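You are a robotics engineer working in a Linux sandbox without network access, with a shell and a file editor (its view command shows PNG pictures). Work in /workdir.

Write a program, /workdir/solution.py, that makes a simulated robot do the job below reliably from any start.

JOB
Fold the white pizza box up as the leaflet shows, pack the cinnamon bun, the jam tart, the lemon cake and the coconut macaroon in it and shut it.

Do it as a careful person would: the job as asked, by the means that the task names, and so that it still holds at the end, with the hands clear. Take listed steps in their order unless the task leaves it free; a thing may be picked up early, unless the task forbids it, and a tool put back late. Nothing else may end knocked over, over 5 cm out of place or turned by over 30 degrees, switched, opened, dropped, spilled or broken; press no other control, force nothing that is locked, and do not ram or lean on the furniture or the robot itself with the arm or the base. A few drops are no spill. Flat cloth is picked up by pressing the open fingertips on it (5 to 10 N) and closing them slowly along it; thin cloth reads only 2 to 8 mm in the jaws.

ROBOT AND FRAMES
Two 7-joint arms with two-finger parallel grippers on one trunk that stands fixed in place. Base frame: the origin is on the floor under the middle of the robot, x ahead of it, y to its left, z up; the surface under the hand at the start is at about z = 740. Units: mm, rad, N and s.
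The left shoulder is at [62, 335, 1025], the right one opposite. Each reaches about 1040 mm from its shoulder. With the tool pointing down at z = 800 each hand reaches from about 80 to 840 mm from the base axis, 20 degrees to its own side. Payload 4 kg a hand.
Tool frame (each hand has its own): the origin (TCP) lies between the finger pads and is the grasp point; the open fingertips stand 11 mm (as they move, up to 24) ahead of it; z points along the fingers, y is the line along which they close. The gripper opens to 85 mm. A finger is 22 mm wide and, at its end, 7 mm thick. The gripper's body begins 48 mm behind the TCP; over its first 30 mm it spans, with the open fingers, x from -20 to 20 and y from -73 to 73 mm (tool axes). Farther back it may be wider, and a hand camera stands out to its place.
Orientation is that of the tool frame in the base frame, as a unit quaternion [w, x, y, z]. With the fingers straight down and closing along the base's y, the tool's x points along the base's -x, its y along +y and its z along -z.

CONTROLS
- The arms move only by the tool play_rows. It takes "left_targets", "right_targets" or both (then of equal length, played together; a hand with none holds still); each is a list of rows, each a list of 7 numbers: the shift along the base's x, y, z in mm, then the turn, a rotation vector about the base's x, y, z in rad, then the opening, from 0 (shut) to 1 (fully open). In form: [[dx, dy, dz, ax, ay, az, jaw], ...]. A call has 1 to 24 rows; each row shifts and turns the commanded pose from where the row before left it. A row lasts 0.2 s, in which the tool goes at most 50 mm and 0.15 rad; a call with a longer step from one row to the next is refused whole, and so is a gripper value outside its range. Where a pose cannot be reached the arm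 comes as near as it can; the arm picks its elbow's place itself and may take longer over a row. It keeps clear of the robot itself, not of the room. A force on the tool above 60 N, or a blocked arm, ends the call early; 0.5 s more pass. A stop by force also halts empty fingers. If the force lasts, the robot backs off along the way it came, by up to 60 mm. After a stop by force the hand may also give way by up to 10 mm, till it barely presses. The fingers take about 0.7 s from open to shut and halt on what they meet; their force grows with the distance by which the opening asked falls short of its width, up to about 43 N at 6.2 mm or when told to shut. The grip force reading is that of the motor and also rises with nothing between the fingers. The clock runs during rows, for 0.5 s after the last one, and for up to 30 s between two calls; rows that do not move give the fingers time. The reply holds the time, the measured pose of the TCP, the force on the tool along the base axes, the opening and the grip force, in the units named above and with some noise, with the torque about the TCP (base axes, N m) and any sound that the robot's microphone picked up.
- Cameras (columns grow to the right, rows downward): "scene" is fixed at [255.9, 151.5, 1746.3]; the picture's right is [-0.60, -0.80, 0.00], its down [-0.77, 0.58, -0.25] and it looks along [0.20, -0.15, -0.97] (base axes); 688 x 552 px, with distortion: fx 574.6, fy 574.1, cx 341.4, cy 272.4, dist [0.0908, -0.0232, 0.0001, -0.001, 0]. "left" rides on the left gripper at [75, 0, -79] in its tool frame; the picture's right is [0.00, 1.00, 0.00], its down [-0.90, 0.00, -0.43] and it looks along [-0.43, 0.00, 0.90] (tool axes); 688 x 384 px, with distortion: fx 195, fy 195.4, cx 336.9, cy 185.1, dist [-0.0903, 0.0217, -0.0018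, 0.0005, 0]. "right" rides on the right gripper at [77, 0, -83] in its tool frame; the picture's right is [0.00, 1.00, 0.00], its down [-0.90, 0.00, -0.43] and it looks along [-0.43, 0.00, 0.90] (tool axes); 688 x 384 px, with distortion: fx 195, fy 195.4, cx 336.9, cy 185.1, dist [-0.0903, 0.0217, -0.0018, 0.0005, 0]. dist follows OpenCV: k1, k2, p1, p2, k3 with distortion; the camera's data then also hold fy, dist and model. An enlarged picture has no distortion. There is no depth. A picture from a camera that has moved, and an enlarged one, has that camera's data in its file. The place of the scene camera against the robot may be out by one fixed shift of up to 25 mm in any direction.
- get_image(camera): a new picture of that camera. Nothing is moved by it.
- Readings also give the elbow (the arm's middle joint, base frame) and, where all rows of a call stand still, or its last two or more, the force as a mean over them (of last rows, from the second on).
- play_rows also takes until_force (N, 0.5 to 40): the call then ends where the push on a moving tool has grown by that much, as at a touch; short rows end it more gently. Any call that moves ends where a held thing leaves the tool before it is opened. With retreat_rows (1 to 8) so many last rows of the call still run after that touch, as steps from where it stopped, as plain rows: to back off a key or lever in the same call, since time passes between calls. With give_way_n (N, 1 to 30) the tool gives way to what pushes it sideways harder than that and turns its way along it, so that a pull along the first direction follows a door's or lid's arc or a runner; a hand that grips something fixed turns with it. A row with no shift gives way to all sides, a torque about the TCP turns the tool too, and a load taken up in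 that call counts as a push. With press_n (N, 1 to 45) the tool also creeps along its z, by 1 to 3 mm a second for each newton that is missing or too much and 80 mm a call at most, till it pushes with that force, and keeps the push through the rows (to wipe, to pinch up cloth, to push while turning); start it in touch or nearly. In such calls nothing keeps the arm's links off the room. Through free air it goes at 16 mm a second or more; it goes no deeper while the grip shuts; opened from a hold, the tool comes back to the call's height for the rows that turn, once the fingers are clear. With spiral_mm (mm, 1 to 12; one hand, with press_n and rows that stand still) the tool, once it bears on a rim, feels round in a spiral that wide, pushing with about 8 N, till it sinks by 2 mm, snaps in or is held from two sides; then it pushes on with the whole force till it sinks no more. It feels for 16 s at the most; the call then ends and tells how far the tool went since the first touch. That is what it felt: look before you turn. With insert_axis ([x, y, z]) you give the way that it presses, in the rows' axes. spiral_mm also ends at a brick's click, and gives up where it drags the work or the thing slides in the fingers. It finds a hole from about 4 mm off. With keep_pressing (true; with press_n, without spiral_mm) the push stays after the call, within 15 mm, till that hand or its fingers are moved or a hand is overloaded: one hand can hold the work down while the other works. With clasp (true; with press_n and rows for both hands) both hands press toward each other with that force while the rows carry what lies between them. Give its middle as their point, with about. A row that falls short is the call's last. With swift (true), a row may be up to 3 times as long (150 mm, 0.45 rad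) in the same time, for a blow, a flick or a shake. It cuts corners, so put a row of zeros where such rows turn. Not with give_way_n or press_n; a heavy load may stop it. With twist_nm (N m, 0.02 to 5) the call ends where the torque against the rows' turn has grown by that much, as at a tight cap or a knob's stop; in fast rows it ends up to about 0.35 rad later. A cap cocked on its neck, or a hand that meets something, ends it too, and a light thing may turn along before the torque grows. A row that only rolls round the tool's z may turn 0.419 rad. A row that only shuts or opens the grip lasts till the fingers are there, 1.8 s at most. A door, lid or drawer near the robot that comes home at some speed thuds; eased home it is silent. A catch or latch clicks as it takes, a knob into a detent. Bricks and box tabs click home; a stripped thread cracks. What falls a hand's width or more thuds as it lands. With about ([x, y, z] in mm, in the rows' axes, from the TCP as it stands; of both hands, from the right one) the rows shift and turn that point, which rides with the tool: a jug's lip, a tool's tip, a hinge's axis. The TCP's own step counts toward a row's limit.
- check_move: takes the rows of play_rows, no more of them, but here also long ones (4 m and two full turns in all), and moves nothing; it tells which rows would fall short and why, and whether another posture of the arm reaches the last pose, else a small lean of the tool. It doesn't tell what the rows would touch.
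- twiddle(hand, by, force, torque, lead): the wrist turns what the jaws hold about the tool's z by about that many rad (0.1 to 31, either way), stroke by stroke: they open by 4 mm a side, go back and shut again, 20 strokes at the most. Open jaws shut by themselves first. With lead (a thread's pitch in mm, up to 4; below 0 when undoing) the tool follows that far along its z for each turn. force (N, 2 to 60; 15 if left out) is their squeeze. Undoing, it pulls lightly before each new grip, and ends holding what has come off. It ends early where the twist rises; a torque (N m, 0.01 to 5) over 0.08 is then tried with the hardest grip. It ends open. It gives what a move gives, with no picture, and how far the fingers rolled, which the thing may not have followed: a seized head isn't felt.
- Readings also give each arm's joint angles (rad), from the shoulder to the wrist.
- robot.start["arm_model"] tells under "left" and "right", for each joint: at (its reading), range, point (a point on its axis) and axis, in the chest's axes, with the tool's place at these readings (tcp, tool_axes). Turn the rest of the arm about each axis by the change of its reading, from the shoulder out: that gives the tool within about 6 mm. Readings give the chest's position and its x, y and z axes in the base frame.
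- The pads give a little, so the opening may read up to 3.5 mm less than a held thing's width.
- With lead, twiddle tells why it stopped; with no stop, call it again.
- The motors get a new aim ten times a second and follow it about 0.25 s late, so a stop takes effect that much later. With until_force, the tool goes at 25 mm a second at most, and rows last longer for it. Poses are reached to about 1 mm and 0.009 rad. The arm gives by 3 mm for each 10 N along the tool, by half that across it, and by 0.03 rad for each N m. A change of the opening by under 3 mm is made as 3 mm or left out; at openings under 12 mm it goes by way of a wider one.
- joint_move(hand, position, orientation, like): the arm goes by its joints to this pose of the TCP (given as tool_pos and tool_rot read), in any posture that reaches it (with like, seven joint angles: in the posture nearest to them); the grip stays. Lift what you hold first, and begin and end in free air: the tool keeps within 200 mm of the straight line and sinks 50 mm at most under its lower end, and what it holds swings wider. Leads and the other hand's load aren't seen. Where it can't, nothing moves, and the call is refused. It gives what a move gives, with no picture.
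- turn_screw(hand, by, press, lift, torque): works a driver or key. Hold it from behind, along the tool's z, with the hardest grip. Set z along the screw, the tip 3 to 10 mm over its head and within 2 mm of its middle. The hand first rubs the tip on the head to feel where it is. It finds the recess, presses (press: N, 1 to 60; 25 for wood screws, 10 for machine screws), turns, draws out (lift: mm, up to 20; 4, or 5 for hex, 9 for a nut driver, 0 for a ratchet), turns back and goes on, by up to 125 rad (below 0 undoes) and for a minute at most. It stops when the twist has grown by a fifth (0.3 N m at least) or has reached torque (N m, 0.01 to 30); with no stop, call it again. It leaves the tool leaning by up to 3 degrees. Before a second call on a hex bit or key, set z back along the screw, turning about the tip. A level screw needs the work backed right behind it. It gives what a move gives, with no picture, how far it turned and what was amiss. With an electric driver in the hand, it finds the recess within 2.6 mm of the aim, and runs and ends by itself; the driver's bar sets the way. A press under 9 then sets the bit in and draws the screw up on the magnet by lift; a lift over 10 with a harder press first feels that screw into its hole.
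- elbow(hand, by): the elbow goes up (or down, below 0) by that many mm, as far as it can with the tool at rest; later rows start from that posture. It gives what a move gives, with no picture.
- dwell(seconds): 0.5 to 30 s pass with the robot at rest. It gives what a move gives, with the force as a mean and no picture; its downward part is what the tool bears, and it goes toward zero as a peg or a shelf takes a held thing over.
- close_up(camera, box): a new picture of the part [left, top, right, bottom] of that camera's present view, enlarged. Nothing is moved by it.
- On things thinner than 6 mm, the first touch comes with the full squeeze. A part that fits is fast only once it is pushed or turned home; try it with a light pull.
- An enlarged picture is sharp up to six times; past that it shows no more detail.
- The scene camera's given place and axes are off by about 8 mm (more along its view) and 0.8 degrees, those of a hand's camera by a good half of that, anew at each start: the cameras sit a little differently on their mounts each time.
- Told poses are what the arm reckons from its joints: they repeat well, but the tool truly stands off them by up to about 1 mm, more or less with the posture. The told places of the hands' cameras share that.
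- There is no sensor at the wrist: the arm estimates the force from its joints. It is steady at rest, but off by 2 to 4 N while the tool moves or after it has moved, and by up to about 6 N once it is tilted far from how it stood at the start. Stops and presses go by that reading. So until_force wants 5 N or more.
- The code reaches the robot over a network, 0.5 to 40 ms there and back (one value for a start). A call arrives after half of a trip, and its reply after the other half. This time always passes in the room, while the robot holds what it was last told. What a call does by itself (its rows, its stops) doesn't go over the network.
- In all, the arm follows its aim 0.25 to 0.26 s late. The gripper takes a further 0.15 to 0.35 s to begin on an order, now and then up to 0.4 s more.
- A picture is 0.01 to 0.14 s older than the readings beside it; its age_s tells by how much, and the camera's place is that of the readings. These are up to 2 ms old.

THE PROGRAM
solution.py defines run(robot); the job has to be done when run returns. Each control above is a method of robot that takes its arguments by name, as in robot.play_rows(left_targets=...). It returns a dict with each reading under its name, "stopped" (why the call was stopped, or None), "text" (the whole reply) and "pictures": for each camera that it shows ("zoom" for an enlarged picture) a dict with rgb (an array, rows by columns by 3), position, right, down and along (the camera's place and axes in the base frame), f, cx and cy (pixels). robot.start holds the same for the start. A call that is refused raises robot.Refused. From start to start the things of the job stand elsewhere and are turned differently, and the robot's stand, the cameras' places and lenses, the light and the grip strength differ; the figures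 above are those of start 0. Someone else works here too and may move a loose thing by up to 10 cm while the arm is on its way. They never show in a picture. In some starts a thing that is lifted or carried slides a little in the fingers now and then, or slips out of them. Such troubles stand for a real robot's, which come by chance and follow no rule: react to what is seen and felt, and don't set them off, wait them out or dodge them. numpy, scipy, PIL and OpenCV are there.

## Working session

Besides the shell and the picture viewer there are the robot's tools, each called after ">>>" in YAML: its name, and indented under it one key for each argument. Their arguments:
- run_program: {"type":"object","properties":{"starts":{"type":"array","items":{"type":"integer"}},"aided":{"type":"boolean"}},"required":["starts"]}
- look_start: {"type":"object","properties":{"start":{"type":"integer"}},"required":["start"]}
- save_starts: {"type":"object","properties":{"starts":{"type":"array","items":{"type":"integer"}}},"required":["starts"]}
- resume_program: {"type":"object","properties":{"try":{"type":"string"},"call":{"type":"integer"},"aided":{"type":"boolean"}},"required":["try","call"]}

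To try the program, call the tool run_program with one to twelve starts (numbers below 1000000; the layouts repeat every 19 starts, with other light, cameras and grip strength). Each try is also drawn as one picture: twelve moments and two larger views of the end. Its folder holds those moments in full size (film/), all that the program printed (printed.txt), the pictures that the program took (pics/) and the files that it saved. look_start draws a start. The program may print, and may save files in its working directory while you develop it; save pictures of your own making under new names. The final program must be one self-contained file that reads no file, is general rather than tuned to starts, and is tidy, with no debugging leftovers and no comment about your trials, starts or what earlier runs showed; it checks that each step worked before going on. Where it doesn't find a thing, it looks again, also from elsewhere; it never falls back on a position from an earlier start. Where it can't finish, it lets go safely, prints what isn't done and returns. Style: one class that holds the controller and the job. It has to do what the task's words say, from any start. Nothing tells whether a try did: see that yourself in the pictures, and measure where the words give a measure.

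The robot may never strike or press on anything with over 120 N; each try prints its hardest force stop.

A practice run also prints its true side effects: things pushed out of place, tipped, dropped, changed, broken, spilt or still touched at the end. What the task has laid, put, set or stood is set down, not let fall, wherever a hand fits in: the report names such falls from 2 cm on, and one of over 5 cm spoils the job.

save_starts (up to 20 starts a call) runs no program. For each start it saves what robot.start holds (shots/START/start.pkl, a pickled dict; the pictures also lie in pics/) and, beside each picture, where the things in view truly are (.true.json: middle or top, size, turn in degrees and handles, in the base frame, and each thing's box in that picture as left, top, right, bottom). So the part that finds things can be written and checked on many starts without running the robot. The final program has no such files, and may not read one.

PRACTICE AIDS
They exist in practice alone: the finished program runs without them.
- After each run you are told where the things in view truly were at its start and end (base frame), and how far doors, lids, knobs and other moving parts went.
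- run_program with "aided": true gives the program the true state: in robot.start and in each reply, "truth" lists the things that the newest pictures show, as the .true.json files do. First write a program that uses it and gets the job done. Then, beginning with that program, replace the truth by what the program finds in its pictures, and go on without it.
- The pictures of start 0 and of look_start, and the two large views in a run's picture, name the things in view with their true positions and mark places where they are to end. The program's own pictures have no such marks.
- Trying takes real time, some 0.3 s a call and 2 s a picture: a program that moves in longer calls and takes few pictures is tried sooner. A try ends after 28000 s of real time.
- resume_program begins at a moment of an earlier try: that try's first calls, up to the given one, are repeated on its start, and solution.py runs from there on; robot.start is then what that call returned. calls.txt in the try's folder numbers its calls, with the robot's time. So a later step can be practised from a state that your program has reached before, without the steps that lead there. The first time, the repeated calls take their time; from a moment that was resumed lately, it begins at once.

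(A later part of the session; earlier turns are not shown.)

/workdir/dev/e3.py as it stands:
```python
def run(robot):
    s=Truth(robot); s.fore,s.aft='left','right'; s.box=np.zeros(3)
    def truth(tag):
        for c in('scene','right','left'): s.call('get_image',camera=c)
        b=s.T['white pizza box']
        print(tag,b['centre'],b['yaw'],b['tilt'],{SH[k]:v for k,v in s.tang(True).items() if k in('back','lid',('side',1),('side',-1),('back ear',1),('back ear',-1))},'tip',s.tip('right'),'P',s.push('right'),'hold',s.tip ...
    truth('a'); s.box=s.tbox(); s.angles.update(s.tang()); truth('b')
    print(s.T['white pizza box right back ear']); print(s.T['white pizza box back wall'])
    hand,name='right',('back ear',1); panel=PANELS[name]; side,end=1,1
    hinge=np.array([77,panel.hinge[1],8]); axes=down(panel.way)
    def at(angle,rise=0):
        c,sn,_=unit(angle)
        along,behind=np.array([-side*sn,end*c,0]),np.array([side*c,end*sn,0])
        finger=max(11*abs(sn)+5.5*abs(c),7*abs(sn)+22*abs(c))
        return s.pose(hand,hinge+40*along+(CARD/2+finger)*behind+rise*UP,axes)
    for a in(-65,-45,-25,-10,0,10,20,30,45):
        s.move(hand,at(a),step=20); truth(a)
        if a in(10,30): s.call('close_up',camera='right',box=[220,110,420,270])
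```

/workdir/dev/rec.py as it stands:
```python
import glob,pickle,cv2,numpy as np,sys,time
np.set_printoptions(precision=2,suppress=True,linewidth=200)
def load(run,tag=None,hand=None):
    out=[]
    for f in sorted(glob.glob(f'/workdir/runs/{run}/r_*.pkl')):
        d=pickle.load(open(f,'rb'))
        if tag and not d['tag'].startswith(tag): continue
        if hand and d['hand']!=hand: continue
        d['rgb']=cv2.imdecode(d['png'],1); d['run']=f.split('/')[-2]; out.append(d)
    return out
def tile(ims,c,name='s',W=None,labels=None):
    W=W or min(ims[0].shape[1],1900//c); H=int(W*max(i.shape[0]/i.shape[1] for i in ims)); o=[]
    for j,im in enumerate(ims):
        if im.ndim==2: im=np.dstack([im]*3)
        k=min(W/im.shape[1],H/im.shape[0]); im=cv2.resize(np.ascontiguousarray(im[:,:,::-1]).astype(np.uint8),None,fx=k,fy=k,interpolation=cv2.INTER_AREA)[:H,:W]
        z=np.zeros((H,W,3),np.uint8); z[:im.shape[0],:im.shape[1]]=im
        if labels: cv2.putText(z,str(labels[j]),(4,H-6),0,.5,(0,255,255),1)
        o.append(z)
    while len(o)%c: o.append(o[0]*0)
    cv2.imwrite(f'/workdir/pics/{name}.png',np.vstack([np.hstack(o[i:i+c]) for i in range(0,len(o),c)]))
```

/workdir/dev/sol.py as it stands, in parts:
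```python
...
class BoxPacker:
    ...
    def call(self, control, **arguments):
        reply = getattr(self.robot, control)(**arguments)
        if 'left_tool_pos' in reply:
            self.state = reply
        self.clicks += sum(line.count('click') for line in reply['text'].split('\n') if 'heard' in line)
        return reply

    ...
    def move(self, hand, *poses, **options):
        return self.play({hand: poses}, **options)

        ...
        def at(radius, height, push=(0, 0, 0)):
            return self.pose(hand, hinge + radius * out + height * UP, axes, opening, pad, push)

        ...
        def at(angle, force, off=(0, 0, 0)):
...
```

>>> resume_program:
  try: "093_start4022"
  call: 165
  aided: true

```text
start 4022: the program ran to its end; ended at 298 s after 44 calls; force stops 0; side effects: cake box is still touched; cake box right back ear is still touched; picture: runs/094_start4022/film.png
truly, at the start (base frame, mm): white pizza box middle [550.0, -164.0, 741.0], turned -172.0 degrees; cinnamon bun middle [370.0, 208.0, 759.0], turned -26.0 degrees; white pizza box inside top [551.0, -165.0, 743.0], turned -172.0 degrees; jam tart middle [445.0, 171.0, 759.0], turned 54.0 degrees; lemon cake middle [407.0, 283.0, 760.0], turned 134.0 degrees; coconut macaroon middle [483.0, 246.0, 761.0], turned -146.0 degrees; small cake board middle [426.0, 227.0, 744.0], turned 154.0 degrees; white pizza box right side middle [450.0, -178.0, 741.0], turned to -0.0 degrees (shut 90.0, open 0.0); white pizza box front wall middle [535.0, -59.0, 741.0], turned to -0.0 degrees (shut 90.0, open 0.0); white pizza box wall top middle [531.0, -31.0, 741.0], turned to -0.0 degrees (shut 90.0, open 0.0); white pizza box right front ear middle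 [435.0, -72.0, 741.0], turned to -0.0 degrees (shut 90.0, open 0.0); white pizza box left side middle [650.0, -149.0, 741.0], turned to -0.0 degrees (shut 90.0, open 0.0); white pizza box back wall middle [565.0, -269.0, 741.0], turned to -0.0 degrees (shut 90.0, open 0.0); white pizza box inner wall middle [527.0, -4.0, 741.0], turned to 0.0 degrees (shut 90.0, open 0.0); white pizza box right back ear middle [465.0, -283.0, 741.0], turned to 0.0 degrees (shut 90.0, open 0.0); white pizza box left front ear middle [635.0, -43.0, 741.0], turned to -0.0 degrees (shut 90.0, open 0.0)
truly, at the end (base frame, mm): white pizza box middle [485.0, -123.0, 741.0], turned 180.0 degrees; cinnamon bun middle [370.0, 208.0, 759.0], turned -26.0 degrees; white pizza box inside top [484.0, -125.0, 743.0], turned 180.0 degrees; jam tart middle [445.0, 171.0, 759.0], turned 54.0 degrees; lemon cake middle [407.0, 283.0, 760.0], turned 134.0 degrees; white pizza box right back ear middle [424.0, -224.0, 765.0], turned to 33.6 degrees (shut 90.0, open 0.0); white pizza box front wall middle [485.0, -17.0, 742.0], turned to 0.0 degrees (shut 90.0, open 0.0); white pizza box back wall middle [484.0, -229.0, 742.0], turned to 0.0 degrees (shut 90.0, open 0.0); white pizza box left side middle [559.0, -124.0, 766.0], turned to 94.2 degrees (shut 90.0, open 0.0); white pizza box right side middle [410.0, -123.0, 766.0], turned to 93.6 degrees (shut 90.0, open 0.0); white pizza box right lid wing middle [393.0, -333.0, 742.0], turned to 0.0 degrees (shut 90.0, open 0.0); white pizza box wall top middle [485.0, 11.0, 742.0], turned to -0.0 degrees (shut 90.0, open 0.0); white pizza box lid middle [483.0, -330.0, 742.0], turned to -0.0 degrees (shut 90.0, open 0.0); white pizza box left front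 ear middle [579.0, -23.0, 767.0], turned to -41.0 degrees (shut 90.0, open 0.0); white pizza box right front ear middle [390.0, -23.0, 767.0], turned to -42.3 degrees (shut 90.0, open 0.0); white pizza box inner wall middle [485.0, 38.0, 742.0], turned to -0.0 degrees (shut 90.0, open 0.0)
truly, parts that move: white pizza box right side turns from 90 (shut) to 0 (open) degrees: -0 at the start, -0 to 160.4 on the way, 93.6 at the end; white pizza box front wall turns from 90 (shut) to 0 (open) degrees: -0 at the start, -0 to 0.1 on the way, 0 at the end; white pizza box wall top turns from 90 (shut) to 0 (open) degrees: -0 at the start, -0 to -0 on the way, -0 at the end; white pizza box right front ear turns from 90 (shut) to 0 (open) degrees: -0 at the start, -77.1 to -0 on the way, -42.3 at the end; white pizza box left side turns from 90 (shut) to 0 (open) degrees: -0 at the start, -0 to 160 on the way, 94.2 at the end; white pizza box back wall turns from 90 (shut) to 0 (open) degrees: -0 at the start, -0.1 to 0.1 on the way, 0 at the end; white pizza box inner wall turns from 90 (shut) to 0 (open) degrees: 0 at the start, 0 to 0 on the way, -0 at the end; white pizza box right back ear turns from 90 (shut) to 0 (open) degrees: 0 at the start, -77 to 33.6 on the way, 33.6 at the end
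a [484.0, -123.0, 741.0] 180.0 0 {'BW': 0.0, 'nS': 94.8, 'nBE': -42.3, 'fS': 94.2, 'fBE': -41.0} tip [ 363.2 -198.6   15.7] P [-3.2  1.   0. ] hold [485.9 -93.2   6.6] [ -0.7   0.7 -28.4]
b [484.0, -123.0, 741.0] 180.0 0 {'BW': 0.0, 'nS': 94.8, 'nBE': -42.3, 'fS': 94.2, 'fBE': -41.0} tip [120.8  75.7  15.7] P [ 3.2 -1.   0. ] hold [ -1.3 -30.3   6.6] [  0.7  -0.7 -28.4]
{'name': 'white pizza box right back ear', 'centre': [391.0, -221.0, 767.0], 'handles': [[377.0, -237.0, 764.0]], 'moves': 'turns', 'axis': [0.08, 0.0, 1.0], 'pivot': [410.0, -201.0, 767.0], 'now': -42.3, 'shut_open': [90.0, 0.0]}
{'name': 'white pizza box back wall', 'centre': [484.0, -229.0, 742.0], 'moves': 'turns', 'axis': [-1.0, 0.0, 0.0], 'pivot': [484.0, -205.0, 741.0], 'now': 0.0, 'shut_open': [90.0, 0.0]}
-65 [484.0, -123.0, 741.0] 180.0 0 {'BW': 0.0, 'nS': 94.8, 'nBE': -42.3, 'fS': 94.2, 'fBE': -41.0} tip [119.7  79.6   8.5] P [ 3.4  0.  -0.1] hold [ -1.3 -30.3   6.6] [  0.6  -0.2 -28.4]
-45 [484.0, -123.0, 741.0] 180.0 0 {'BW': 0.0, 'nS': 94.8, 'nBE': -42.3, 'fS': 94.2, 'fBE': -41.0} tip [120.2  90.8   8.7] P [ 2.4 -0.2  0.4] hold [ -1.3 -30.3   6.6] [  0.6  -0.3 -28.4]
-25 [484.0, -123.0, 741.0] 180.0 0 {'BW': 0.0, 'LID': -0.0, 'nS': 93.8, 'nBE': -37.8, 'fS': 94.2} tip [115.2 103.8   8.6] P [ 2.6 -0.5  0.1] hold [ -1.3 -30.3   6.6] [  0.7   0.  -28.6]
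-10 [484.0, -123.0, 741.0] 180.0 0 {'BW': 0.0, 'LID': -0.0, 'nS': 93.1, 'nBE': -23.7, 'fS': 94.2} tip [107.9 113.5   8.4] P [ 1.8 -0.3  0.5] hold [ -1.3 -30.3   6.6] [  0.6  -0.4 -28.4]
0 [485.0, -123.0, 741.0] 180.0 0 {'BW': 0.0, 'LID': -0.0, 'nS': 93.0, 'nBE': -13.2, 'fS': 94.2} tip [100.1 118.5   8.6] P [ 0.8 -0.3 -0.4] hold [ -1.3 -30.3   6.6] [  0.7  -0.4 -28.1]
10 [485.0, -123.0, 741.0] 180.0 0 {'BW': 0.0, 'LID': -0.0, 'nS': 92.9, 'nBE': -5.2, 'fS': 94.2} tip [ 93.1 122.    8.6] P [ 1.3  0.1 -1.3] hold [ -1.3 -30.3   6.6] [  0.4  -0.2 -28.6]
20 [485.0, -123.0, 741.0] 180.0 0 {'BW': 0.0, 'LID': -0.0, 'nS': 93.6, 'nBE': 3.7, 'fS': 94.2} tip [ 85.7 124.5   8.5] P [ 1.2 -1.  -0.1] hold [ -1.3 -30.3   6.6] [  0.8  -0.3 -28.1]
30 [485.0, -123.0, 741.0] 180.0 0 {'BW': 0.0, 'LID': -0.0, 'nS': 93.6, 'nBE': 15.5, 'fS': 94.2} tip [ 77.1 125.3   8. ] P [ 1.7 -0.7 -0.9] hold [ -1.3 -30.3   6.6] [  0.7  -0.5 -28.1]
45 [485.0, -123.0, 741.0] 180.0 0 {'BW': 0.0, 'LID': -0.0, 'nS': 93.6, 'nBE': 33.6, 'fS': 94.2} tip [ 63.5 122.7   8.5] P [ 1.3 -1.   0.5] hold [ -1.3 -30.3   6.6] [  0.6  -0.1 -28.2]
```

```bash
cd /workdir && cp dev/final_092.py solution.py && ls -d runs/094* && ls runs/094*/pics | grep png | tr '\n' ' '
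```

```text
runs/094_start4022
198_scene.png 199_right.png 200_left.png 201_scene.png 202_right.png 203_left.png 205_scene.png 206_right.png 207_left.png 209_scene.png 210_right.png 211_left.png 213_scene.png 214_right.png 215_left.png 217_scene.png 218_right.png 219_left.png 221_scene.png 222_right.png 223_left.png 225_scene.png 226_right.png 227_left.png 228_zoom.png 230_scene.png 231_right.png 232_left.png 234_scene.png 235_right.png 236_left.png 237_zoom.png 239_scene.png 240_right.png 241_left.png 
```

```bash
cd /workdir && python3 - <<'E'
t=open('dev/e3.py').read()
i=t.index("    for a in(-65")
t=t[:i]+"""    if s.state['time_s']>293:
        s.call('close_up',camera='right',box=[200,90,480,290]); return
    s.move(hand,*map(at,np.linspace(-64,171,13)[:5]),step=20); truth(14)
    for a in np.arange(24,171,10):
        s.move(hand,at(a),step=20); truth(a)
"""
t=t.replace("    print(s.T['white pizza box right back ear']); print(s.T['white pizza box back wall'])\n","")
open('dev/e3.py','w').write(t)
E
cat dev/sol.py dev/aid.py dev/e3.py > solution.py
```

```text
(no output)
```

>>> resume_program:
  try: "093_start4022"
  call: 165
  aided: true

```text
start 4022: the program ran to its end; ended at 305 s after 70 calls; force stops 0; side effects: cake box is still touched; cake box right back ear is still touched; picture: runs/095_start4022/film.png
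truly, at the start (base frame, mm): white pizza box middle [550.0, -164.0, 741.0], turned -172.0 degrees; cinnamon bun middle [370.0, 208.0, 759.0], turned -26.0 degrees; white pizza box inside top [551.0, -165.0, 743.0], turned -172.0 degrees; jam tart middle [445.0, 171.0, 759.0], turned 54.0 degrees; lemon cake middle [407.0, 283.0, 760.0], turned 134.0 degrees; coconut macaroon middle [483.0, 246.0, 761.0], turned -146.0 degrees; small cake board middle [426.0, 227.0, 744.0], turned 154.0 degrees; white pizza box right side middle [450.0, -178.0, 741.0], turned to -0.0 degrees (shut 90.0, open 0.0); white pizza box front wall middle [535.0, -59.0, 741.0], turned to -0.0 degrees (shut 90.0, open 0.0); white pizza box wall top middle [531.0, -31.0, 741.0], turned to -0.0 degrees (shut 90.0, open 0.0); white pizza box right front ear middle [435.0, -72.0, 741.0], turned to -0.0 degrees (shut 90.0, open 0.0); white pizza box left side middle [650.0, -149.0, 741.0], turned to -0.0 degrees (shut 90.0, open 0.0); white pizza box back wall middle [565.0, -269.0, 741.0], turned to -0.0 degrees (shut 90.0, open 0.0); white pizza box inner wall middle [527.0, -4.0, 741.0], turned to 0.0 degrees (shut 90.0, open 0.0); white pizza box right back ear middle [465.0, -283.0, 741.0], turned to 0.0 degrees (shut 90.0, open 0.0); white pizza box left front ear middle [635.0, -43.0, 741.0], turned to -0.0 degrees (shut 90.0, open 0.0)
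truly, at the end (base frame, mm): white pizza box middle [485.0, -123.0, 741.0], turned 180.0 degrees; cinnamon bun middle [370.0, 208.0, 759.0], turned -26.0 degrees; white pizza box inside top [485.0, -125.0, 743.0], turned 180.0 degrees; jam tart middle [445.0, 171.0, 759.0], turned 54.0 degrees; lemon cake middle [407.0, 283.0, 760.0], turned 134.0 degrees; white pizza box right back ear middle [420.0, -176.0, 766.0], turned to 155.8 degrees (shut 90.0, open 0.0); white pizza box right side middle [409.0, -123.0, 766.0], turned to 92.0 degrees (shut 90.0, open 0.0); white pizza box front wall middle [485.0, -17.0, 742.0], turned to 0.0 degrees (shut 90.0, open 0.0); white pizza box back wall middle [484.0, -229.0, 741.0], turned to 0.0 degrees (shut 90.0, open 0.0); white pizza box left side middle [559.0, -123.0, 766.0], turned to 94.2 degrees (shut 90.0, open 0.0); white pizza box wall top middle [485.0, 11.0, 742.0], turned to -0.0 degrees (shut 90.0, open 0.0); white pizza box left front ear middle [579.0, -23.0, 767.0], turned to -41.0 degrees (shut 90.0, open 0.0); white pizza box right front ear middle [390.0, -23.0, 767.0], turned to -42.3 degrees (shut 90.0, open 0.0); white pizza box inner wall middle [485.0, 39.0, 742.0], turned to -0.0 degrees (shut 90.0, open 0.0); white pizza box left back ear middle [577.0, -223.0, 767.0], turned to -41.0 degrees (shut 90.0, open 0.0); white pizza box lid middle [483.0, -330.0, 741.0], turned to -0.0 degrees (shut 90.0, open 0.0)
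truly, parts that move: white pizza box right side turns from 90 (shut) to 0 (open) degrees: -0 at the start, -0 to 94.8 on the way, 92 at the end; white pizza box front wall turns from 90 (shut) to 0 (open) degrees: -0 at the start, -0 to -0 on the way, 0 at the end; white pizza box wall top turns from 90 (shut) to 0 (open) degrees: -0 at the start, -0 to -0 on the way, -0 at the end; white pizza box right front ear turns from 90 (shut) to 0 (open) degrees: -0 at the start, -42.3 to -0 on the way, -42.3 at the end; white pizza box left side turns from 90 (shut) to 0 (open) degrees: -0 at the start, -0 to 94.2 on the way, 94.2 at the end; white pizza box back wall turns from 90 (shut) to 0 (open) degrees: -0 at the start, -0 to -0 on the way, 0 at the end; white pizza box inner wall turns from 90 (shut) to 0 (open) degrees: 0 at the start, 0 to 0 on the way, -0 at the end; white pizza box right back ear turns from 90 (shut) to 0 (open) degrees: 0 at the start, -42.3 to 155.8 on the way, 155.8 at the end
0.3 -28.2]
44 [485.0, -123.0, 741.0] 180.0 0 {'BW': 0.0, 'LID': -0.0, 'nS': 93.7, 'nBE': 31.9, 'fS': 94.2} tip [ 64.8 122.8   8. ] P [ 0.7 -1.4 -0.3] hold [ -1.3 -30.3   6.6] [  0.8   0.  -28.2]
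54 [485.0, -123.0, 741.0] 180.0 0 {'BW': 0.0, 'LID': 0.0, 'nS': 92.8, 'nBE': 44.9, 'fS': 94.2} tip [ 55.7 118.3   8.4] P [ 1.3 -0.9  0.1] hold [ -1.3 -30.3   6.6] [  0.6  -0.2 -28.5]
64 [485.0, -123.0, 741.0] 180.0 0 {'BW': 0.0, 'LID': 0.0, 'nS': 92.4, 'nBE': 58.2, 'fS': 94.2} tip [ 47.8 110.9   8.3] P [ 0.9 -2.5 -0.3] hold [ -1.3 -30.3   6.6] [  0.8   0.  -27.9]
74 [485.0, -123.0, 741.0] 180.0 0 {'BW': 0.0, 'LID': -0.0, 'nS': 92.2, 'nBE': 71.9, 'fS': 94.2} tip [ 41.8 102.7   8.4] P [ 1.9 -2.  -0.7] hold [ -1.3 -30.3   6.6] [  0.7  -0.1 -28. ]
84 [485.0, -123.0, 741.0] 180.0 0 {'BW': 0.0, 'LID': -0.0, 'nS': 91.9, 'nBE': 82.7, 'fS': 94.2} tip [38.2 95.6  8.4] P [ 1.7 -1.  -0.4] hold [ -1.3 -30.3   6.6] [  0.7  -0.3 -27.9]
94 [485.0, -123.0, 741.0] 180.0 0 {'BW': 0.0, 'LID': -0.0, 'nS': 92.1, 'nBE': 90.9, 'fS': 94.2, 'fBE': -41.0} tip [36.6 90.6  8.8] P [-0.8 -5.8 -3. ] hold [ -1.3 -30.3   6.6] [  0.4   0.2 -28.6]
104 [485.0, -123.0, 741.0] 180.0 0 {'BW': 0.0, 'LID': -0.0, 'nS': 92.1, 'nBE': 103.2, 'fS': 94.2, 'fBE': -41.0} tip [33.9 81.7  8.9] P [ 2.8 -1.5 -1.4] hold [ -1.4 -30.4   6.6] [  0.5  -0.1 -28.5]
114 [485.0, -123.0, 741.0] 180.0 0 {'BW': 0.0, 'LID': -0.0, 'nS': 92.1, 'nBE': 107.1, 'fS': 94.2, 'fBE': -41.0} tip [34.3 79.5  8.8] P [ 1.1 -3.3 -3.1] hold [ -1.3 -30.4   6.6] [  0.6  -0.2 -28. ]
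124 [485.0, -123.0, 741.0] 180.0 0 {'BW': 0.0, 'LID': -0.0, 'nS': 92.3, 'nBE': 114.5, 'fS': 94.2, 'fBE': -41.0} tip [32.7 73.9  8.7] P [ 0.7 -4.4 -3.9] hold [ -1.4 -30.4   6.6] [  0.7  -0.1 -28.4]
134 [485.0, -123.0, 741.0] 180.0 0 {'BW': 0.0, 'LID': -0.0, 'nS': 92.4, 'nBE': 123.4, 'fS': 94.2, 'fBE': -41.0} tip [33.5 68.7  9.1] P [ 1.  -5.8 -4. ] hold [ -1.4 -30.4   6.6] [  0.8  -0.2 -28.1]
144 [485.0, -123.0, 741.0] 180.0 0 {'BW': 0.0, 'LID': -0.0, 'nS': 92.9, 'nBE': 135.8, 'fS': 94.2, 'fBE': -41.0} tip [33.8 59.7  8.8] P [ 3.9 -4.3 -3.2] hold [ -1.4 -30.4   6.6] [  0.8  -0.3 -28.1]
154 [485.0, -123.0, 741.0] 180.0 0 {'BW': 0.0, 'LID': -0.0, 'nS': 92.6, 'nBE': 145.8, 'fS': 94.2, 'fBE': -41.0} tip [36.7 52.5  8.4] P [ 3.4 -2.1 -1.4] hold [ -1.4 -30.4   6.6] [  0.6  -0.2 -28.2]
164 [485.0, -123.0, 741.0] 180.0 0 {'BW': 0.0, 'LID': -0.0, 'nS': 92.0, 'nBE': 155.8, 'fS': 94.2, 'fBE': -41.0} tip [41.9 46.1  8.7] P [ 3.6 -3.3 -2.1] hold [ -1.4 -30.4   6.6] [  0.6   0.  -28.1]
```

>>> resume_program:
  try: "093_start4022"
  call: 166
  aided: true

```text
start 4022: the program ran to its end; ended at 294 s after 7 calls; force stops 0; side effects: cake box is still touched; cake box right side is still touched; cake box right back ear is still touched; picture: runs/096_start4022/film.png
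truly, at the start (base frame, mm): white pizza box middle [550.0, -164.0, 741.0], turned -172.0 degrees; cinnamon bun middle [370.0, 208.0, 759.0], turned -26.0 degrees; white pizza box inside top [551.0, -165.0, 743.0], turned -172.0 degrees; jam tart middle [445.0, 171.0, 759.0], turned 54.0 degrees; lemon cake middle [407.0, 283.0, 760.0], turned 134.0 degrees; coconut macaroon middle [483.0, 246.0, 761.0], turned -146.0 degrees; small cake board middle [426.0, 227.0, 744.0], turned 154.0 degrees; white pizza box right side middle [450.0, -178.0, 741.0], turned to -0.0 degrees (shut 90.0, open 0.0); white pizza box front wall middle [535.0, -59.0, 741.0], turned to -0.0 degrees (shut 90.0, open 0.0); white pizza box wall top middle [531.0, -31.0, 741.0], turned to -0.0 degrees (shut 90.0, open 0.0); white pizza box right front ear middle [435.0, -72.0, 741.0], turned to -0.0 degrees (shut 90.0, open 0.0); white pizza box left side middle [650.0, -149.0, 741.0], turned to -0.0 degrees (shut 90.0, open 0.0); white pizza box back wall middle [565.0, -269.0, 741.0], turned to -0.0 degrees (shut 90.0, open 0.0); white pizza box inner wall middle [527.0, -4.0, 741.0], turned to 0.0 degrees (shut 90.0, open 0.0); white pizza box right back ear middle [465.0, -283.0, 741.0], turned to 0.0 degrees (shut 90.0, open 0.0); white pizza box left front ear middle [635.0, -43.0, 741.0], turned to -0.0 degrees (shut 90.0, open 0.0)
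truly, at the end (base frame, mm): white pizza box middle [507.0, -84.0, 742.0], turned -170.0 degrees; cinnamon bun middle [370.0, 208.0, 759.0], turned -26.0 degrees; white pizza box inside top [507.0, -86.0, 744.0], turned -170.0 degrees; jam tart middle [445.0, 171.0, 759.0], turned 54.0 degrees; lemon cake middle [407.0, 283.0, 760.0], turned 134.0 degrees; white pizza box right back ear middle [462.0, -199.0, 765.0], turned to 12.6 degrees (shut 90.0, open 0.0); white pizza box right side middle [438.0, -96.0, 766.0], turned to 106.2 degrees (shut 90.0, open 0.0); white pizza box left side middle [581.0, -71.0, 767.0], turned to 93.8 degrees (shut 90.0, open 0.0); white pizza box back wall middle [525.0, -189.0, 742.0], turned to -2.2 degrees (shut 90.0, open 0.0); white pizza box front wall middle [488.0, 20.0, 742.0], turned to 0.9 degrees (shut 90.0, open 0.0); white pizza box right front ear middle [402.0, -1.0, 770.0], turned to -42.2 degrees (shut 90.0, open 0.0); white pizza box wall top middle [484.0, 48.0, 742.0], turned to -0.0 degrees (shut 90.0, open 0.0); white pizza box right lid wing middle [454.0, -307.0, 742.0], turned to 0.3 degrees (shut 90.0, open 0.0); white pizza box left front ear middle [582.0, 31.0, 767.0], turned to -40.9 degrees (shut 90.0, open 0.0); white pizza box inner wall middle [479.0, 75.0, 742.0], turned to -0.0 degrees (shut 90.0, open 0.0); white pizza box lid middle [543.0, -288.0, 741.0], turned to 1.7 degrees (shut 90.0, open 0.0)
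truly, parts that move: white pizza box right side turns from 90 (shut) to 0 (open) degrees: -0 at the start, -0 to 106.2 on the way, 106.2 at the end; white pizza box front wall turns from 90 (shut) to 0 (open) degrees: -0 at the start, -0 to 0.9 on the way, 0.9 at the end; white pizza box wall top turns from 90 (shut) to 0 (open) degrees: -0 at the start, -0 to -0 on the way, -0 at the end; white pizza box right front ear turns from 90 (shut) to 0 (open) degrees: -0 at the start, -42.3 to -0 on the way, -42.2 at the end; white pizza box left side turns from 90 (shut) to 0 (open) degrees: -0 at the start, -0 to 94.2 on the way, 93.8 at the end; white pizza box back wall turns from 90 (shut) to 0 (open) degrees: -0 at the start, -2.2 to -0 on the way, -2.2 at the end; white pizza box inner wall turns from 90 (shut) to 0 (open) degrees: 0 at the start, 0 to 0 on the way, -0 at the end; white pizza box right back ear turns from 90 (shut) to 0 (open) degrees: 0 at the start, -42.3 to 12.6 on the way, 12.6 at the end
a [507.0, -84.0, 742.0] -170.0 1 {'BW': -2.2, 'LID': 1.7, 'nS': 106.2, 'nBE': 12.6, 'fS': 93.8} tip [ 436.3 -180.5    6.1] P [ 1.1 28.7 -7.8] hold [491.3 -82.4   7.1] [ -1.4 -14.5 -30. ]
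b [507.0, -84.0, 742.0] -170.0 1 {'BW': -2.2, 'LID': 1.7, 'nS': 106.2, 'nBE': 12.6, 'fS': 93.8} tip [86.3 82.2  6.1] P [ -6.1 -28.1  -7.8] hold [15.  -4.8  7.1] [  3.9  14.  -30. ]
```

```bash
cd /workdir && cp dev/final_092.py solution.py && ls runs/096*/pics | grep png | tr '\n' ' '
```

```text
199_scene.png 200_right.png 201_left.png 202_scene.png 203_right.png 204_left.png 205_zoom.png 
```

```bash
cd /workdir && python3 - <<'E'
import sys,glob,cv2,numpy as np
sys.path.insert(0,'dev')
from rec import tile
fs=['runs/096_start4022/pics/205_zoom.png','runs/096_start4022/pics/203_right.png','runs/094_start4022/pics/228_zoom.png','runs/094_start4022/pics/237_zoom.png']
ims=[(255*(cv2.resize(cv2.imread(f),(800,570))[:,:,::-1]/255.)**.7).astype(np.uint8) for f in fs]
tile(ims,2,'jam',W=800,labels=['jam zoom','jam','slow 10','slow 30'])
E
head -c 1500 runs/095_start4022/printed.txt; grep -h " ear " runs/09[01]*/log.txt | cut -c1-170 | head -24
```

```text
a [484.0, -123.0, 741.0] 180.0 0 {'BW': 0.0, 'nS': 94.8, 'nBE': -42.3, 'fS': 94.2, 'fBE': -41.0} tip [ 363.2 -198.6   15.7] P [-3.2  1.   0. ] hold [485.9 -93.2   6.6] [ -0.7   0.7 -28.4]
b [484.0, -123.0, 741.0] 180.0 0 {'BW': 0.0, 'nS': 94.8, 'nBE': -42.3, 'fS': 94.2, 'fBE': -41.0} tip [120.8  75.7  15.7] P [ 3.2 -1.   0. ] hold [ -1.3 -30.3   6.6] [  0.7  -0.7 -28.4]
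14 [484.0, -123.0, 741.0] 180.0 0 {'BW': 0.0, 'LID': -0.0, 'nS': 93.7, 'nBE': -2.7, 'fS': 94.2} tip [ 90.8 123.8   8.3] P [ 1.4 -0.7  0.2] hold [ -1.3 -30.3   6.6] [  0.4  -0.3 -28.6]
24 [485.0, -123.0, 741.0] 180.0 0 {'BW': 0.0, 'LID': -0.0, 'nS': 93.7, 'nBE': 9.0, 'fS': 94.2} tip [ 81.9 124.9   8. ] P [ 1.8 -0.9 -0.4] hold [ -1.3 -30.3   6.6] [  0.7  -0.5 -28.1]
34 [485.0, -123.0, 741.0] 180.0 0 {'BW': 0.0, 'LID': -0.0, 'nS': 93.7, 'nBE': 20.4, 'fS': 94.2} tip [ 73.5 124.6   8.8] P [ 1.1 -1.2  0.5] hold [ -1.3 -30.3   6.6] [  0.8  -0.3 -28.2]
44 [485.0, -123.0, 741.0] 180.0 0 {'BW': 0.0, 'LID': -0.0, 'nS': 93.7, 'nBE': 31.9, 'fS': 94.2} tip [ 64.8 122.8   8. ] P [ 0.7 -1.4 -0.3] hold [ -1.3 -30.3   6.6] [  0.8   0.  -28.2]
54 [485.0, -123.0, 741.0] 180.0 0 {'BW': 0.0, 'LID': 0.0, 'nS': 92.8, 'nBE': 44.9, 'fS': 94.2} tip [ 55.7 118.3   8.4] P [ 1.3 -0.9  0.1] hold [ -1.3 -30.3   6.6] [  0.6  -0.2 -28.5]
64 [485.0, -123.0, 741.0] 180.0 0 {'BW': 0.0, 'LID': 0.0, 'nS': 92.4, 'nBE': 58.2, 'fS': 94.2} tip [ 47.8 110.9   8.3] P [ 0.9 -2.5 -0.3] hold [ -1.3 -30.3   6.6] [  0.8   0.  -27.9]
74 [485.0, -123.0, 741.0] 136 ear l[  0.6 -33.2   7. ] P[  0  -1 -28] r[47.5 42.1  8.5] P[ 1 -1 -2] box(0.0,-0.9,0.2) nBE165
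146 ear l[  1.1 -32.4   7. ] P[  0   0 -28] r[-45.1  42.1   8.3] P[ 0 -1 -3] box(0.5,-0.4,0.1) nS91 nBE97 fS90 fBE159
153 ear l[  1.1 -32.5   7. ] P[  0   0 -28] r[-47.9  41.8   8.4] P[ 0  0 -2] box(0.5,-0.4,0.1) fS88 fBE162
170 ear l[ 39.1 -52.1   9.3] P[ 0  3 -4] r[ 3.3 31.6  6.5] P[  0   0 -26] box(0.1,0.4,-0.2) nFE149
180 ear l[-38.6 -51.9   9.4] P[-1  3 -4] r[ 3.5 31.4  6.5] P[  0   0 -26] box(0.8,0.1,-0.1) nFE87 fS92 fFE148
135 ear l[ -1.  -31.7   6.4] P[ -1  -1 -27] r[47.4 43.1  8.8] P[2 0 0] box(0.2,0.2,0.1) nS87 nBE159
145 ear l[ -1.  -31.9   6.4] P[ -1  -1 -27] r[-46.   43.7   8.6] P[-1  1  1] box(0.3,-0.0,0.1) nS86 nBE90 fS87 fBE158
152 ear l[ -1.  -31.7   6.4] P[ -1  -1 -27] r[-49.2  42.1   8.7] P[-1  0 -4] box(0.3,0.1,0.1) fBE162
169 ear l[ 36.4 -50.9   8.5] P[ 0  1 -1] r[ 2.5 31.6  6.6] P[  0   0 -26] box(0.6,0.6,-0.0) nS91 nFE145
179 ear l[-41.  -50.1   9.4] P[-3  1 -3] r[ 2.5 31.5  6.6] P[  0   1 -26] box(0.6,0.5,-0.1) nFE84 fS90 fFE149
136 ear l[  0.3 -30.4   6.7] P[  0  -2 -28] r[46.9 41.1  8.8] P[ 2 -2 -3] box(-0.2,-0.1,-0.0) nS93 nBE165
146 ear l[  0.9 -29.8   6.8] P[ -1  -1 -28] r[-45.6  40.7   8.5] P[-2 -1 -3] box(0.5,0.2,-0.4) nS90 nBE96 fS92 fBE162
163 ear l[ 36.9 -50.2   8.4] P[-2  2 -2] r[ 0.9 28.8  7.1] P[  1  -1 -29] box(0.4,1.0,-0.5) nS92 nFE147
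173 ear l[-39.5 -50.3   9.1] P[-4  2 -2] r[ 1.1 28.6  7.1] P[  1  -1 -29] box(0.6,0.7,-0.4) nS90 nFE86 fS92 fFE150
138 ear l[  1.3 -29.3   7.5] P[  0  -3 -26] r[44.1 42.3  8.3] P[1 0 0] box(1.0,-0.7,0.5) nS89 nBE156
145 ear l[  1.5 -29.8   7.6] P[ -1  -2 -27] r[46.8 40.9  8.4] P[ 0  0 -4] box(1.6,-1.0,0.2) nBE158
155 ear l[  1.6 -30.    7.5] P[ -1   0 -28] r[-48.6  43.2   8.7] P[-4 -3 -4] box(1.6,-1.5,0.3) nBE89 fBE167
172 ear l[ 38.3 -48.7   8.9] P[ 0  2 -2] r[-1.2 31.3  6.5] P[ -2  -2 -26] box(-0.6,-0.3,-0.1) nS92 nFE151
182 ear l[-36.8 -48.    8.5] P[-1  0 -3] r[-1.  30.8  6.5] P[ -1  -2 -27] box(0.4,-1.0,0.2) nS90 nFE88 fFE149
136 ear l[  1.9 -31.    7. ] P[  2  -1 -26] r[45.4 42.7  8.4] P[ 0  0 -1] box(0.4,-0.3,0.1) nS89 nBE159
146 ear l[  2.  -30.6   7. ] P[  1   0 -27] r[-47.2  43.1   8.4] P[-2 -1 -1] box(0.8,0.3,0.0) nS87 nBE86 fS91 fBE162
163 ear l[ 38.1 -51.2   8.9] P[-1  3 -5] r[-0.2 31.4  6. ] P[  0  -1 -26] box(1.4,0.3,-0.4) nS92 nFE147
173 ear l[-39.  -50.6   9.1] P[ 0  2 -4] r[-0.2 31.5  6. ] P[ -1  -1 -27] box(1.3,0.6,-0.4) nFE86 fS92 fFE150
137 ear l[ -0.2 -30.2   6.9] P[ -1   2 -26] r[47.7 43.2  8.5] P[-1 -1  0] box(0.7,-0.6,0.2) nS91 nBE162
```

View /workdir/pics/jam.png

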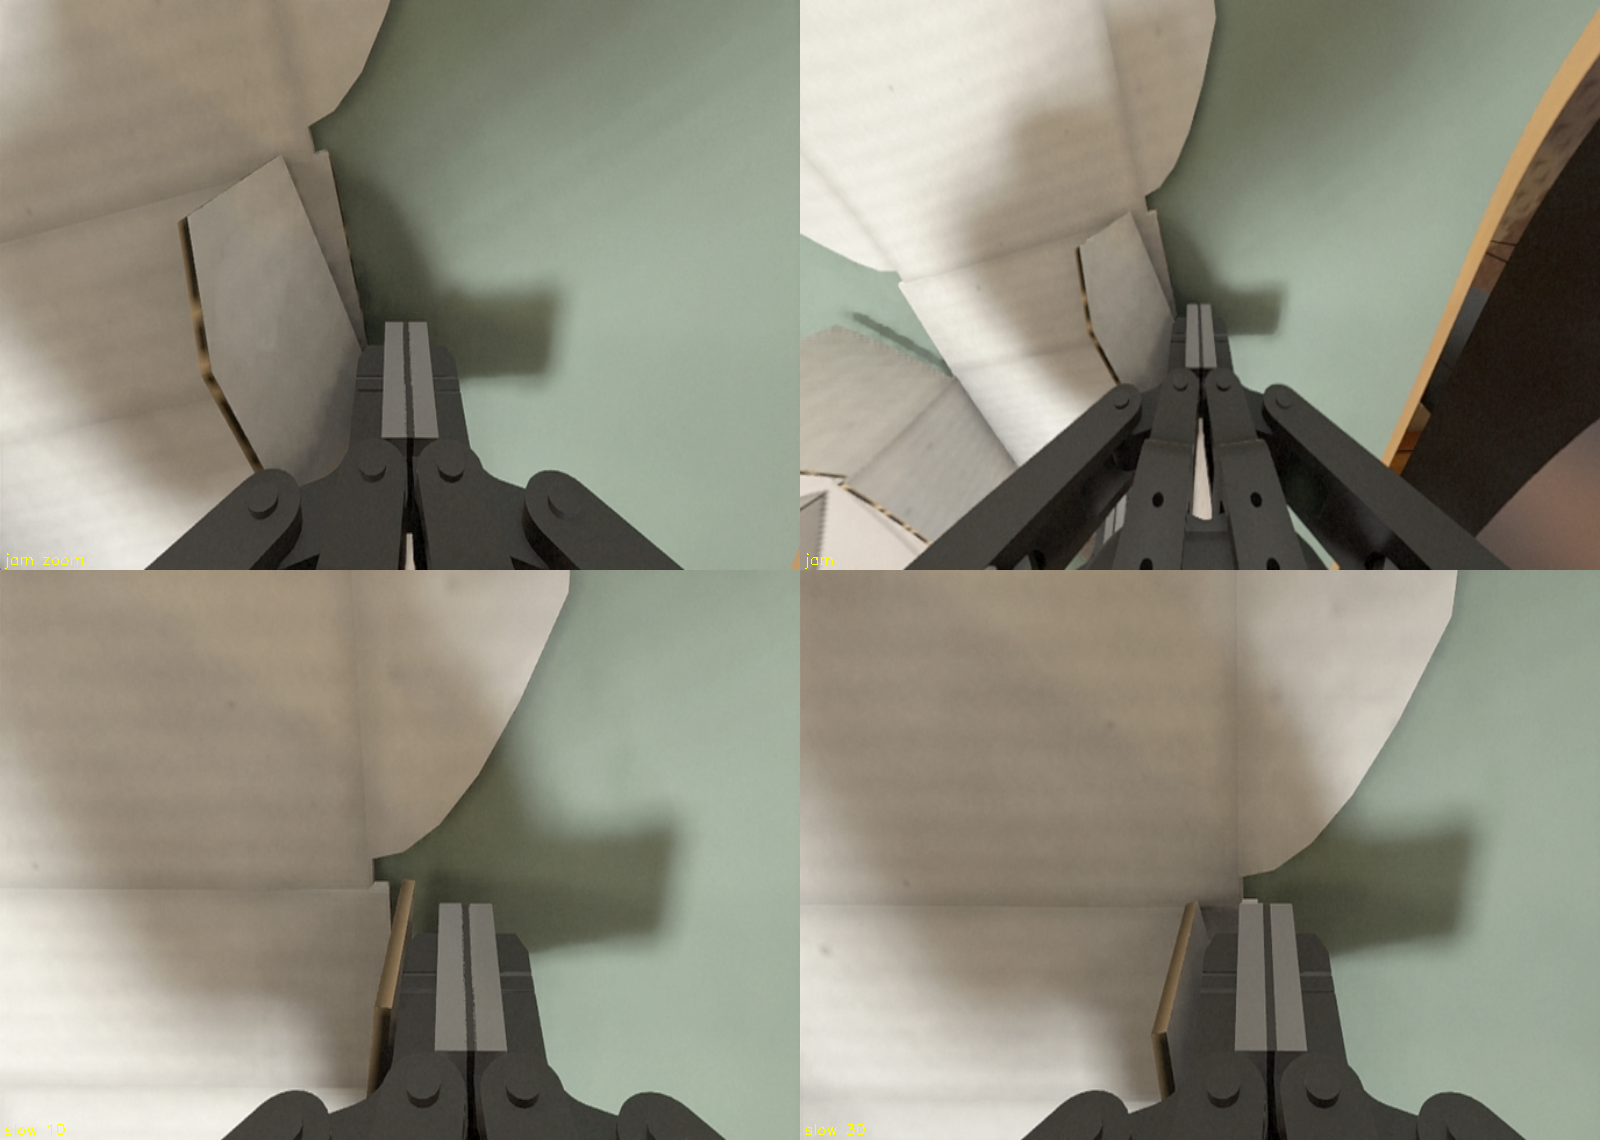

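```bash
cd /workdir && python3 - <<'E'
t=open('dev/e3.py').read()
i=t.index("    if s.state['time_s']>293")
t=t[:i]+"""    sweep=[at(a) for a in np.linspace(s.angles[name]-24,171,13)]
    if SLOW:
        ok=s.move(hand,*sweep[:8],until_force=15); truth(('slow',ok))
        if ok: s.move(hand,*sweep[8:],step=20); truth('end')
    else:
        s.move(hand,*sweep,step=20); truth('fast')
"""
t=t.replace("truth('a'); s.box","truth(None); s.box").replace("        print(tag,","        if tag: print(tag,")
open('dev/e3.py','w').write(t)
E
(cat dev/sol.py dev/aid.py dev/e3.py; echo "SLOW=False") > solution.py
```

```text
(no output)
```

>>> resume_program:
  try: "093_start4022"
  call: 165
  aided: true

```text
start 4022: the program ran to its end; ended at 294 s after 10 calls; force stops 0; side effects: cake box is still touched; cake box right back ear is still touched; picture: runs/097_start4022/film.png
truly, at the start (base frame, mm): white pizza box middle [550.0, -164.0, 741.0], turned -172.0 degrees; cinnamon bun middle [370.0, 208.0, 759.0], turned -26.0 degrees; white pizza box inside top [551.0, -165.0, 743.0], turned -172.0 degrees; jam tart middle [445.0, 171.0, 759.0], turned 54.0 degrees; lemon cake middle [407.0, 283.0, 760.0], turned 134.0 degrees; coconut macaroon middle [483.0, 246.0, 761.0], turned -146.0 degrees; small cake board middle [426.0, 227.0, 744.0], turned 154.0 degrees; white pizza box right side middle [450.0, -178.0, 741.0], turned to -0.0 degrees (shut 90.0, open 0.0); white pizza box front wall middle [535.0, -59.0, 741.0], turned to -0.0 degrees (shut 90.0, open 0.0); white pizza box wall top middle [531.0, -31.0, 741.0], turned to -0.0 degrees (shut 90.0, open 0.0); white pizza box right front ear middle [435.0, -72.0, 741.0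], turned to -0.0 degrees (shut 90.0, open 0.0); white pizza box left side middle [650.0, -149.0, 741.0], turned to -0.0 degrees (shut 90.0, open 0.0); white pizza box back wall middle [565.0, -269.0, 741.0], turned to -0.0 degrees (shut 90.0, open 0.0); white pizza box inner wall middle [527.0, -4.0, 741.0], turned to 0.0 degrees (shut 90.0, open 0.0); white pizza box right back ear middle [465.0, -283.0, 741.0], turned to 0.0 degrees (shut 90.0, open 0.0); white pizza box left front ear middle [635.0, -43.0, 741.0], turned to -0.0 degrees (shut 90.0, open 0.0)
truly, at the end (base frame, mm): white pizza box middle [485.0, -123.0, 741.0], turned 180.0 degrees; cinnamon bun middle [370.0, 208.0, 759.0], turned -26.0 degrees; white pizza box inside top [485.0, -125.0, 743.0], turned 180.0 degrees; jam tart middle [445.0, 171.0, 759.0], turned 54.0 degrees; lemon cake middle [407.0, 283.0, 760.0], turned 134.0 degrees; white pizza box right back ear middle [417.0, -175.0, 766.0], turned to 162.9 degrees (shut 90.0, open 0.0); white pizza box right side middle [409.0, -123.0, 766.0], turned to 92.4 degrees (shut 90.0, open 0.0); white pizza box front wall middle [485.0, -17.0, 742.0], turned to 0.0 degrees (shut 90.0, open 0.0); white pizza box left side middle [559.0, -123.0, 766.0], turned to 94.2 degrees (shut 90.0, open 0.0); white pizza box back wall middle [484.0, -229.0, 741.0], turned to 0.0 degrees (shut 90.0, open 0.0); white pizza box wall top middle [485.0, 11.0, 742.0], turned to -0.0 degrees (shut 90.0, open 0.0); white pizza box left front ear middle [579.0, -23.0, 767.0], turned to -41.0 degrees (shut 90.0, open 0.0); white pizza box right front ear middle [390.0, -23.0, 767.0], turned to -42.3 degrees (shut 90.0, open 0.0); white pizza box inner wall middle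 [485.0, 39.0, 742.0], turned to -0.0 degrees (shut 90.0, open 0.0); white pizza box left back ear middle [577.0, -222.0, 767.0], turned to -41.0 degrees (shut 90.0, open 0.0); white pizza box lid middle [484.0, -330.0, 741.0], turned to -0.0 degrees (shut 90.0, open 0.0)
truly, parts that move: white pizza box right side turns from 90 (shut) to 0 (open) degrees: -0 at the start, -0 to 94.8 on the way, 92.4 at the end; white pizza box front wall turns from 90 (shut) to 0 (open) degrees: -0 at the start, -0 to -0 on the way, 0 at the end; white pizza box wall top turns from 90 (shut) to 0 (open) degrees: -0 at the start, -0 to -0 on the way, -0 at the end; white pizza box right front ear turns from 90 (shut) to 0 (open) degrees: -0 at the start, -42.3 to -0 on the way, -42.3 at the end; white pizza box left side turns from 90 (shut) to 0 (open) degrees: -0 at the start, -0 to 94.2 on the way, 94.2 at the end; white pizza box back wall turns from 90 (shut) to 0 (open) degrees: -0 at the start, -0 to -0 on the way, 0 at the end; white pizza box inner wall turns from 90 (shut) to 0 (open) degrees: 0 at the start, 0 to 0 on the way, -0 at the end; white pizza box right back ear turns from 90 (shut) to 0 (open) degrees: 0 at the start, -42.3 to 162.9 on the way, 162.9 at the end
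b [484.0, -123.0, 741.0] 180.0 0 {'BW': 0.0, 'nS': 94.8, 'nBE': -42.3, 'fS': 94.2, 'fBE': -41.0} tip [120.8  75.7  15.7] P [ 3.2 -1.   0. ] hold [ -1.3 -30.3   6.6] [  0.7  -0.7 -28.4]
fast [485.0, -123.0, 741.0] 180.0 0 {'BW': 0.0, 'LID': -0.0, 'nS': 92.4, 'nBE': 162.9, 'fS': 94.2, 'fBE': -41.0} tip [46.  42.9  8.9] P [ 3.8 -2.3 -2.2] hold [ -1.4 -30.4   6.6] [  0.6  -0.2 -28. ]
```

```bash
cd /workdir && (cat dev/sol.py dev/aid.py dev/e3.py; echo "SLOW=True") > solution.py
```

```text
(no output)
```

>>> resume_program:
  try: "093_start4022"
  call: 165
  aided: true

```text
start 4022: the program ran to its end; ended at 298 s after 14 calls; force stops 0; side effects: cake box is still touched; cake box right back ear is still touched; picture: runs/098_start4022/film.png
truly, at the start (base frame, mm): white pizza box middle [550.0, -164.0, 741.0], turned -172.0 degrees; cinnamon bun middle [370.0, 208.0, 759.0], turned -26.0 degrees; white pizza box inside top [551.0, -165.0, 743.0], turned -172.0 degrees; jam tart middle [445.0, 171.0, 759.0], turned 54.0 degrees; lemon cake middle [407.0, 283.0, 760.0], turned 134.0 degrees; coconut macaroon middle [483.0, 246.0, 761.0], turned -146.0 degrees; small cake board middle [426.0, 227.0, 744.0], turned 154.0 degrees; white pizza box right side middle [450.0, -178.0, 741.0], turned to -0.0 degrees (shut 90.0, open 0.0); white pizza box front wall middle [535.0, -59.0, 741.0], turned to -0.0 degrees (shut 90.0, open 0.0); white pizza box wall top middle [531.0, -31.0, 741.0], turned to -0.0 degrees (shut 90.0, open 0.0); white pizza box right front ear middle [435.0, -72.0, 741.0], turned to -0.0 degrees (shut 90.0, open 0.0); white pizza box left side middle [650.0, -149.0, 741.0], turned to -0.0 degrees (shut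 90.0, open 0.0); white pizza box back wall middle [565.0, -269.0, 741.0], turned to -0.0 degrees (shut 90.0, open 0.0); white pizza box inner wall middle [527.0, -4.0, 741.0], turned to 0.0 degrees (shut 90.0, open 0.0); white pizza box right back ear middle [465.0, -283.0, 741.0], turned to 0.0 degrees (shut 90.0, open 0.0); white pizza box left front ear middle [635.0, -43.0, 741.0], turned to -0.0 degrees (shut 90.0, open 0.0)
truly, at the end (base frame, mm): white pizza box middle [485.0, -123.0, 741.0], turned 180.0 degrees; cinnamon bun middle [370.0, 208.0, 759.0], turned -26.0 degrees; white pizza box inside top [485.0, -125.0, 743.0], turned 180.0 degrees; jam tart middle [445.0, 171.0, 759.0], turned 54.0 degrees; lemon cake middle [407.0, 283.0, 760.0], turned 134.0 degrees; white pizza box right back ear middle [417.0, -175.0, 766.0], turned to 162.1 degrees (shut 90.0, open 0.0); white pizza box right side middle [409.0, -123.0, 766.0], turned to 91.3 degrees (shut 90.0, open 0.0); white pizza box front wall middle [485.0, -17.0, 742.0], turned to 0.0 degrees (shut 90.0, open 0.0); white pizza box left side middle [559.0, -123.0, 766.0], turned to 94.2 degrees (shut 90.0, open 0.0); white pizza box back wall middle [484.0, -229.0, 741.0], turned to 0.0 degrees (shut 90.0, open 0.0); white pizza box wall top middle [485.0, 11.0, 742.0], turned to -0.0 degrees (shut 90.0, open 0.0); white pizza box left front ear middle [579.0, -23.0, 767.0], turned to -41.0 degrees (shut 90.0, open 0.0); white pizza box right front ear middle [389.0, -23.0, 766.0], turned to -42.3 degrees (shut 90.0, open 0.0); white pizza box inner wall middle [485.0, 39.0, 742.0], turned to -0.0 degrees (shut 90.0, open 0.0); white pizza box left back ear middle [577.0, -223.0, 767.0],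 turned to -41.0 degrees (shut 90.0, open 0.0); white pizza box lid middle [484.0, -330.0, 741.0], turned to -0.0 degrees (shut 90.0, open 0.0)
truly, parts that move: white pizza box right side turns from 90 (shut) to 0 (open) degrees: -0 at the start, -0 to 94.8 on the way, 91.3 at the end; white pizza box front wall turns from 90 (shut) to 0 (open) degrees: -0 at the start, -0 to -0 on the way, 0 at the end; white pizza box wall top turns from 90 (shut) to 0 (open) degrees: -0 at the start, -0 to -0 on the way, -0 at the end; white pizza box right front ear turns from 90 (shut) to 0 (open) degrees: -0 at the start, -42.3 to -0 on the way, -42.3 at the end; white pizza box left side turns from 90 (shut) to 0 (open) degrees: -0 at the start, -0 to 94.2 on the way, 94.2 at the end; white pizza box back wall turns from 90 (shut) to 0 (open) degrees: -0 at the start, -0 to -0 on the way, 0 at the end; white pizza box inner wall turns from 90 (shut) to 0 (open) degrees: 0 at the start, 0 to 0 on the way, -0 at the end; white pizza box right back ear turns from 90 (shut) to 0 (open) degrees: 0 at the start, -42.3 to 162.1 on the way, 162.1 at the end
b [484.0, -123.0, 741.0] 180.0 0 {'BW': 0.0, 'nS': 94.8, 'nBE': -42.3, 'fS': 94.2, 'fBE': -41.0} tip [120.8  75.7  15.7] P [ 3.2 -1.   0. ] hold [ -1.3 -30.3   6.6] [  0.7  -0.7 -28.4]
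('slow', True) [485.0, -123.0, 741.0] 180.0 0 {'BW': 0.0, 'LID': -0.0, 'nS': 92.2, 'nBE': 68.6, 'fS': 94.2} tip [ 42.9 105.    8.1] P [ 0.8 -1.7  0.1] hold [ -1.3 -30.3   6.6] [  0.6  -0.5 -28.1]
end [485.0, -123.0, 741.0] 180.0 0 {'BW': 0.0, 'LID': -0.0, 'nS': 91.3, 'nBE': 162.1, 'fS': 94.2, 'fBE': -41.0} tip [46.1 42.4  8.9] P [ 3.3 -1.5 -1.8] hold [ -1.4 -30.4   6.6] [  0.7   0.  -27.7]
```

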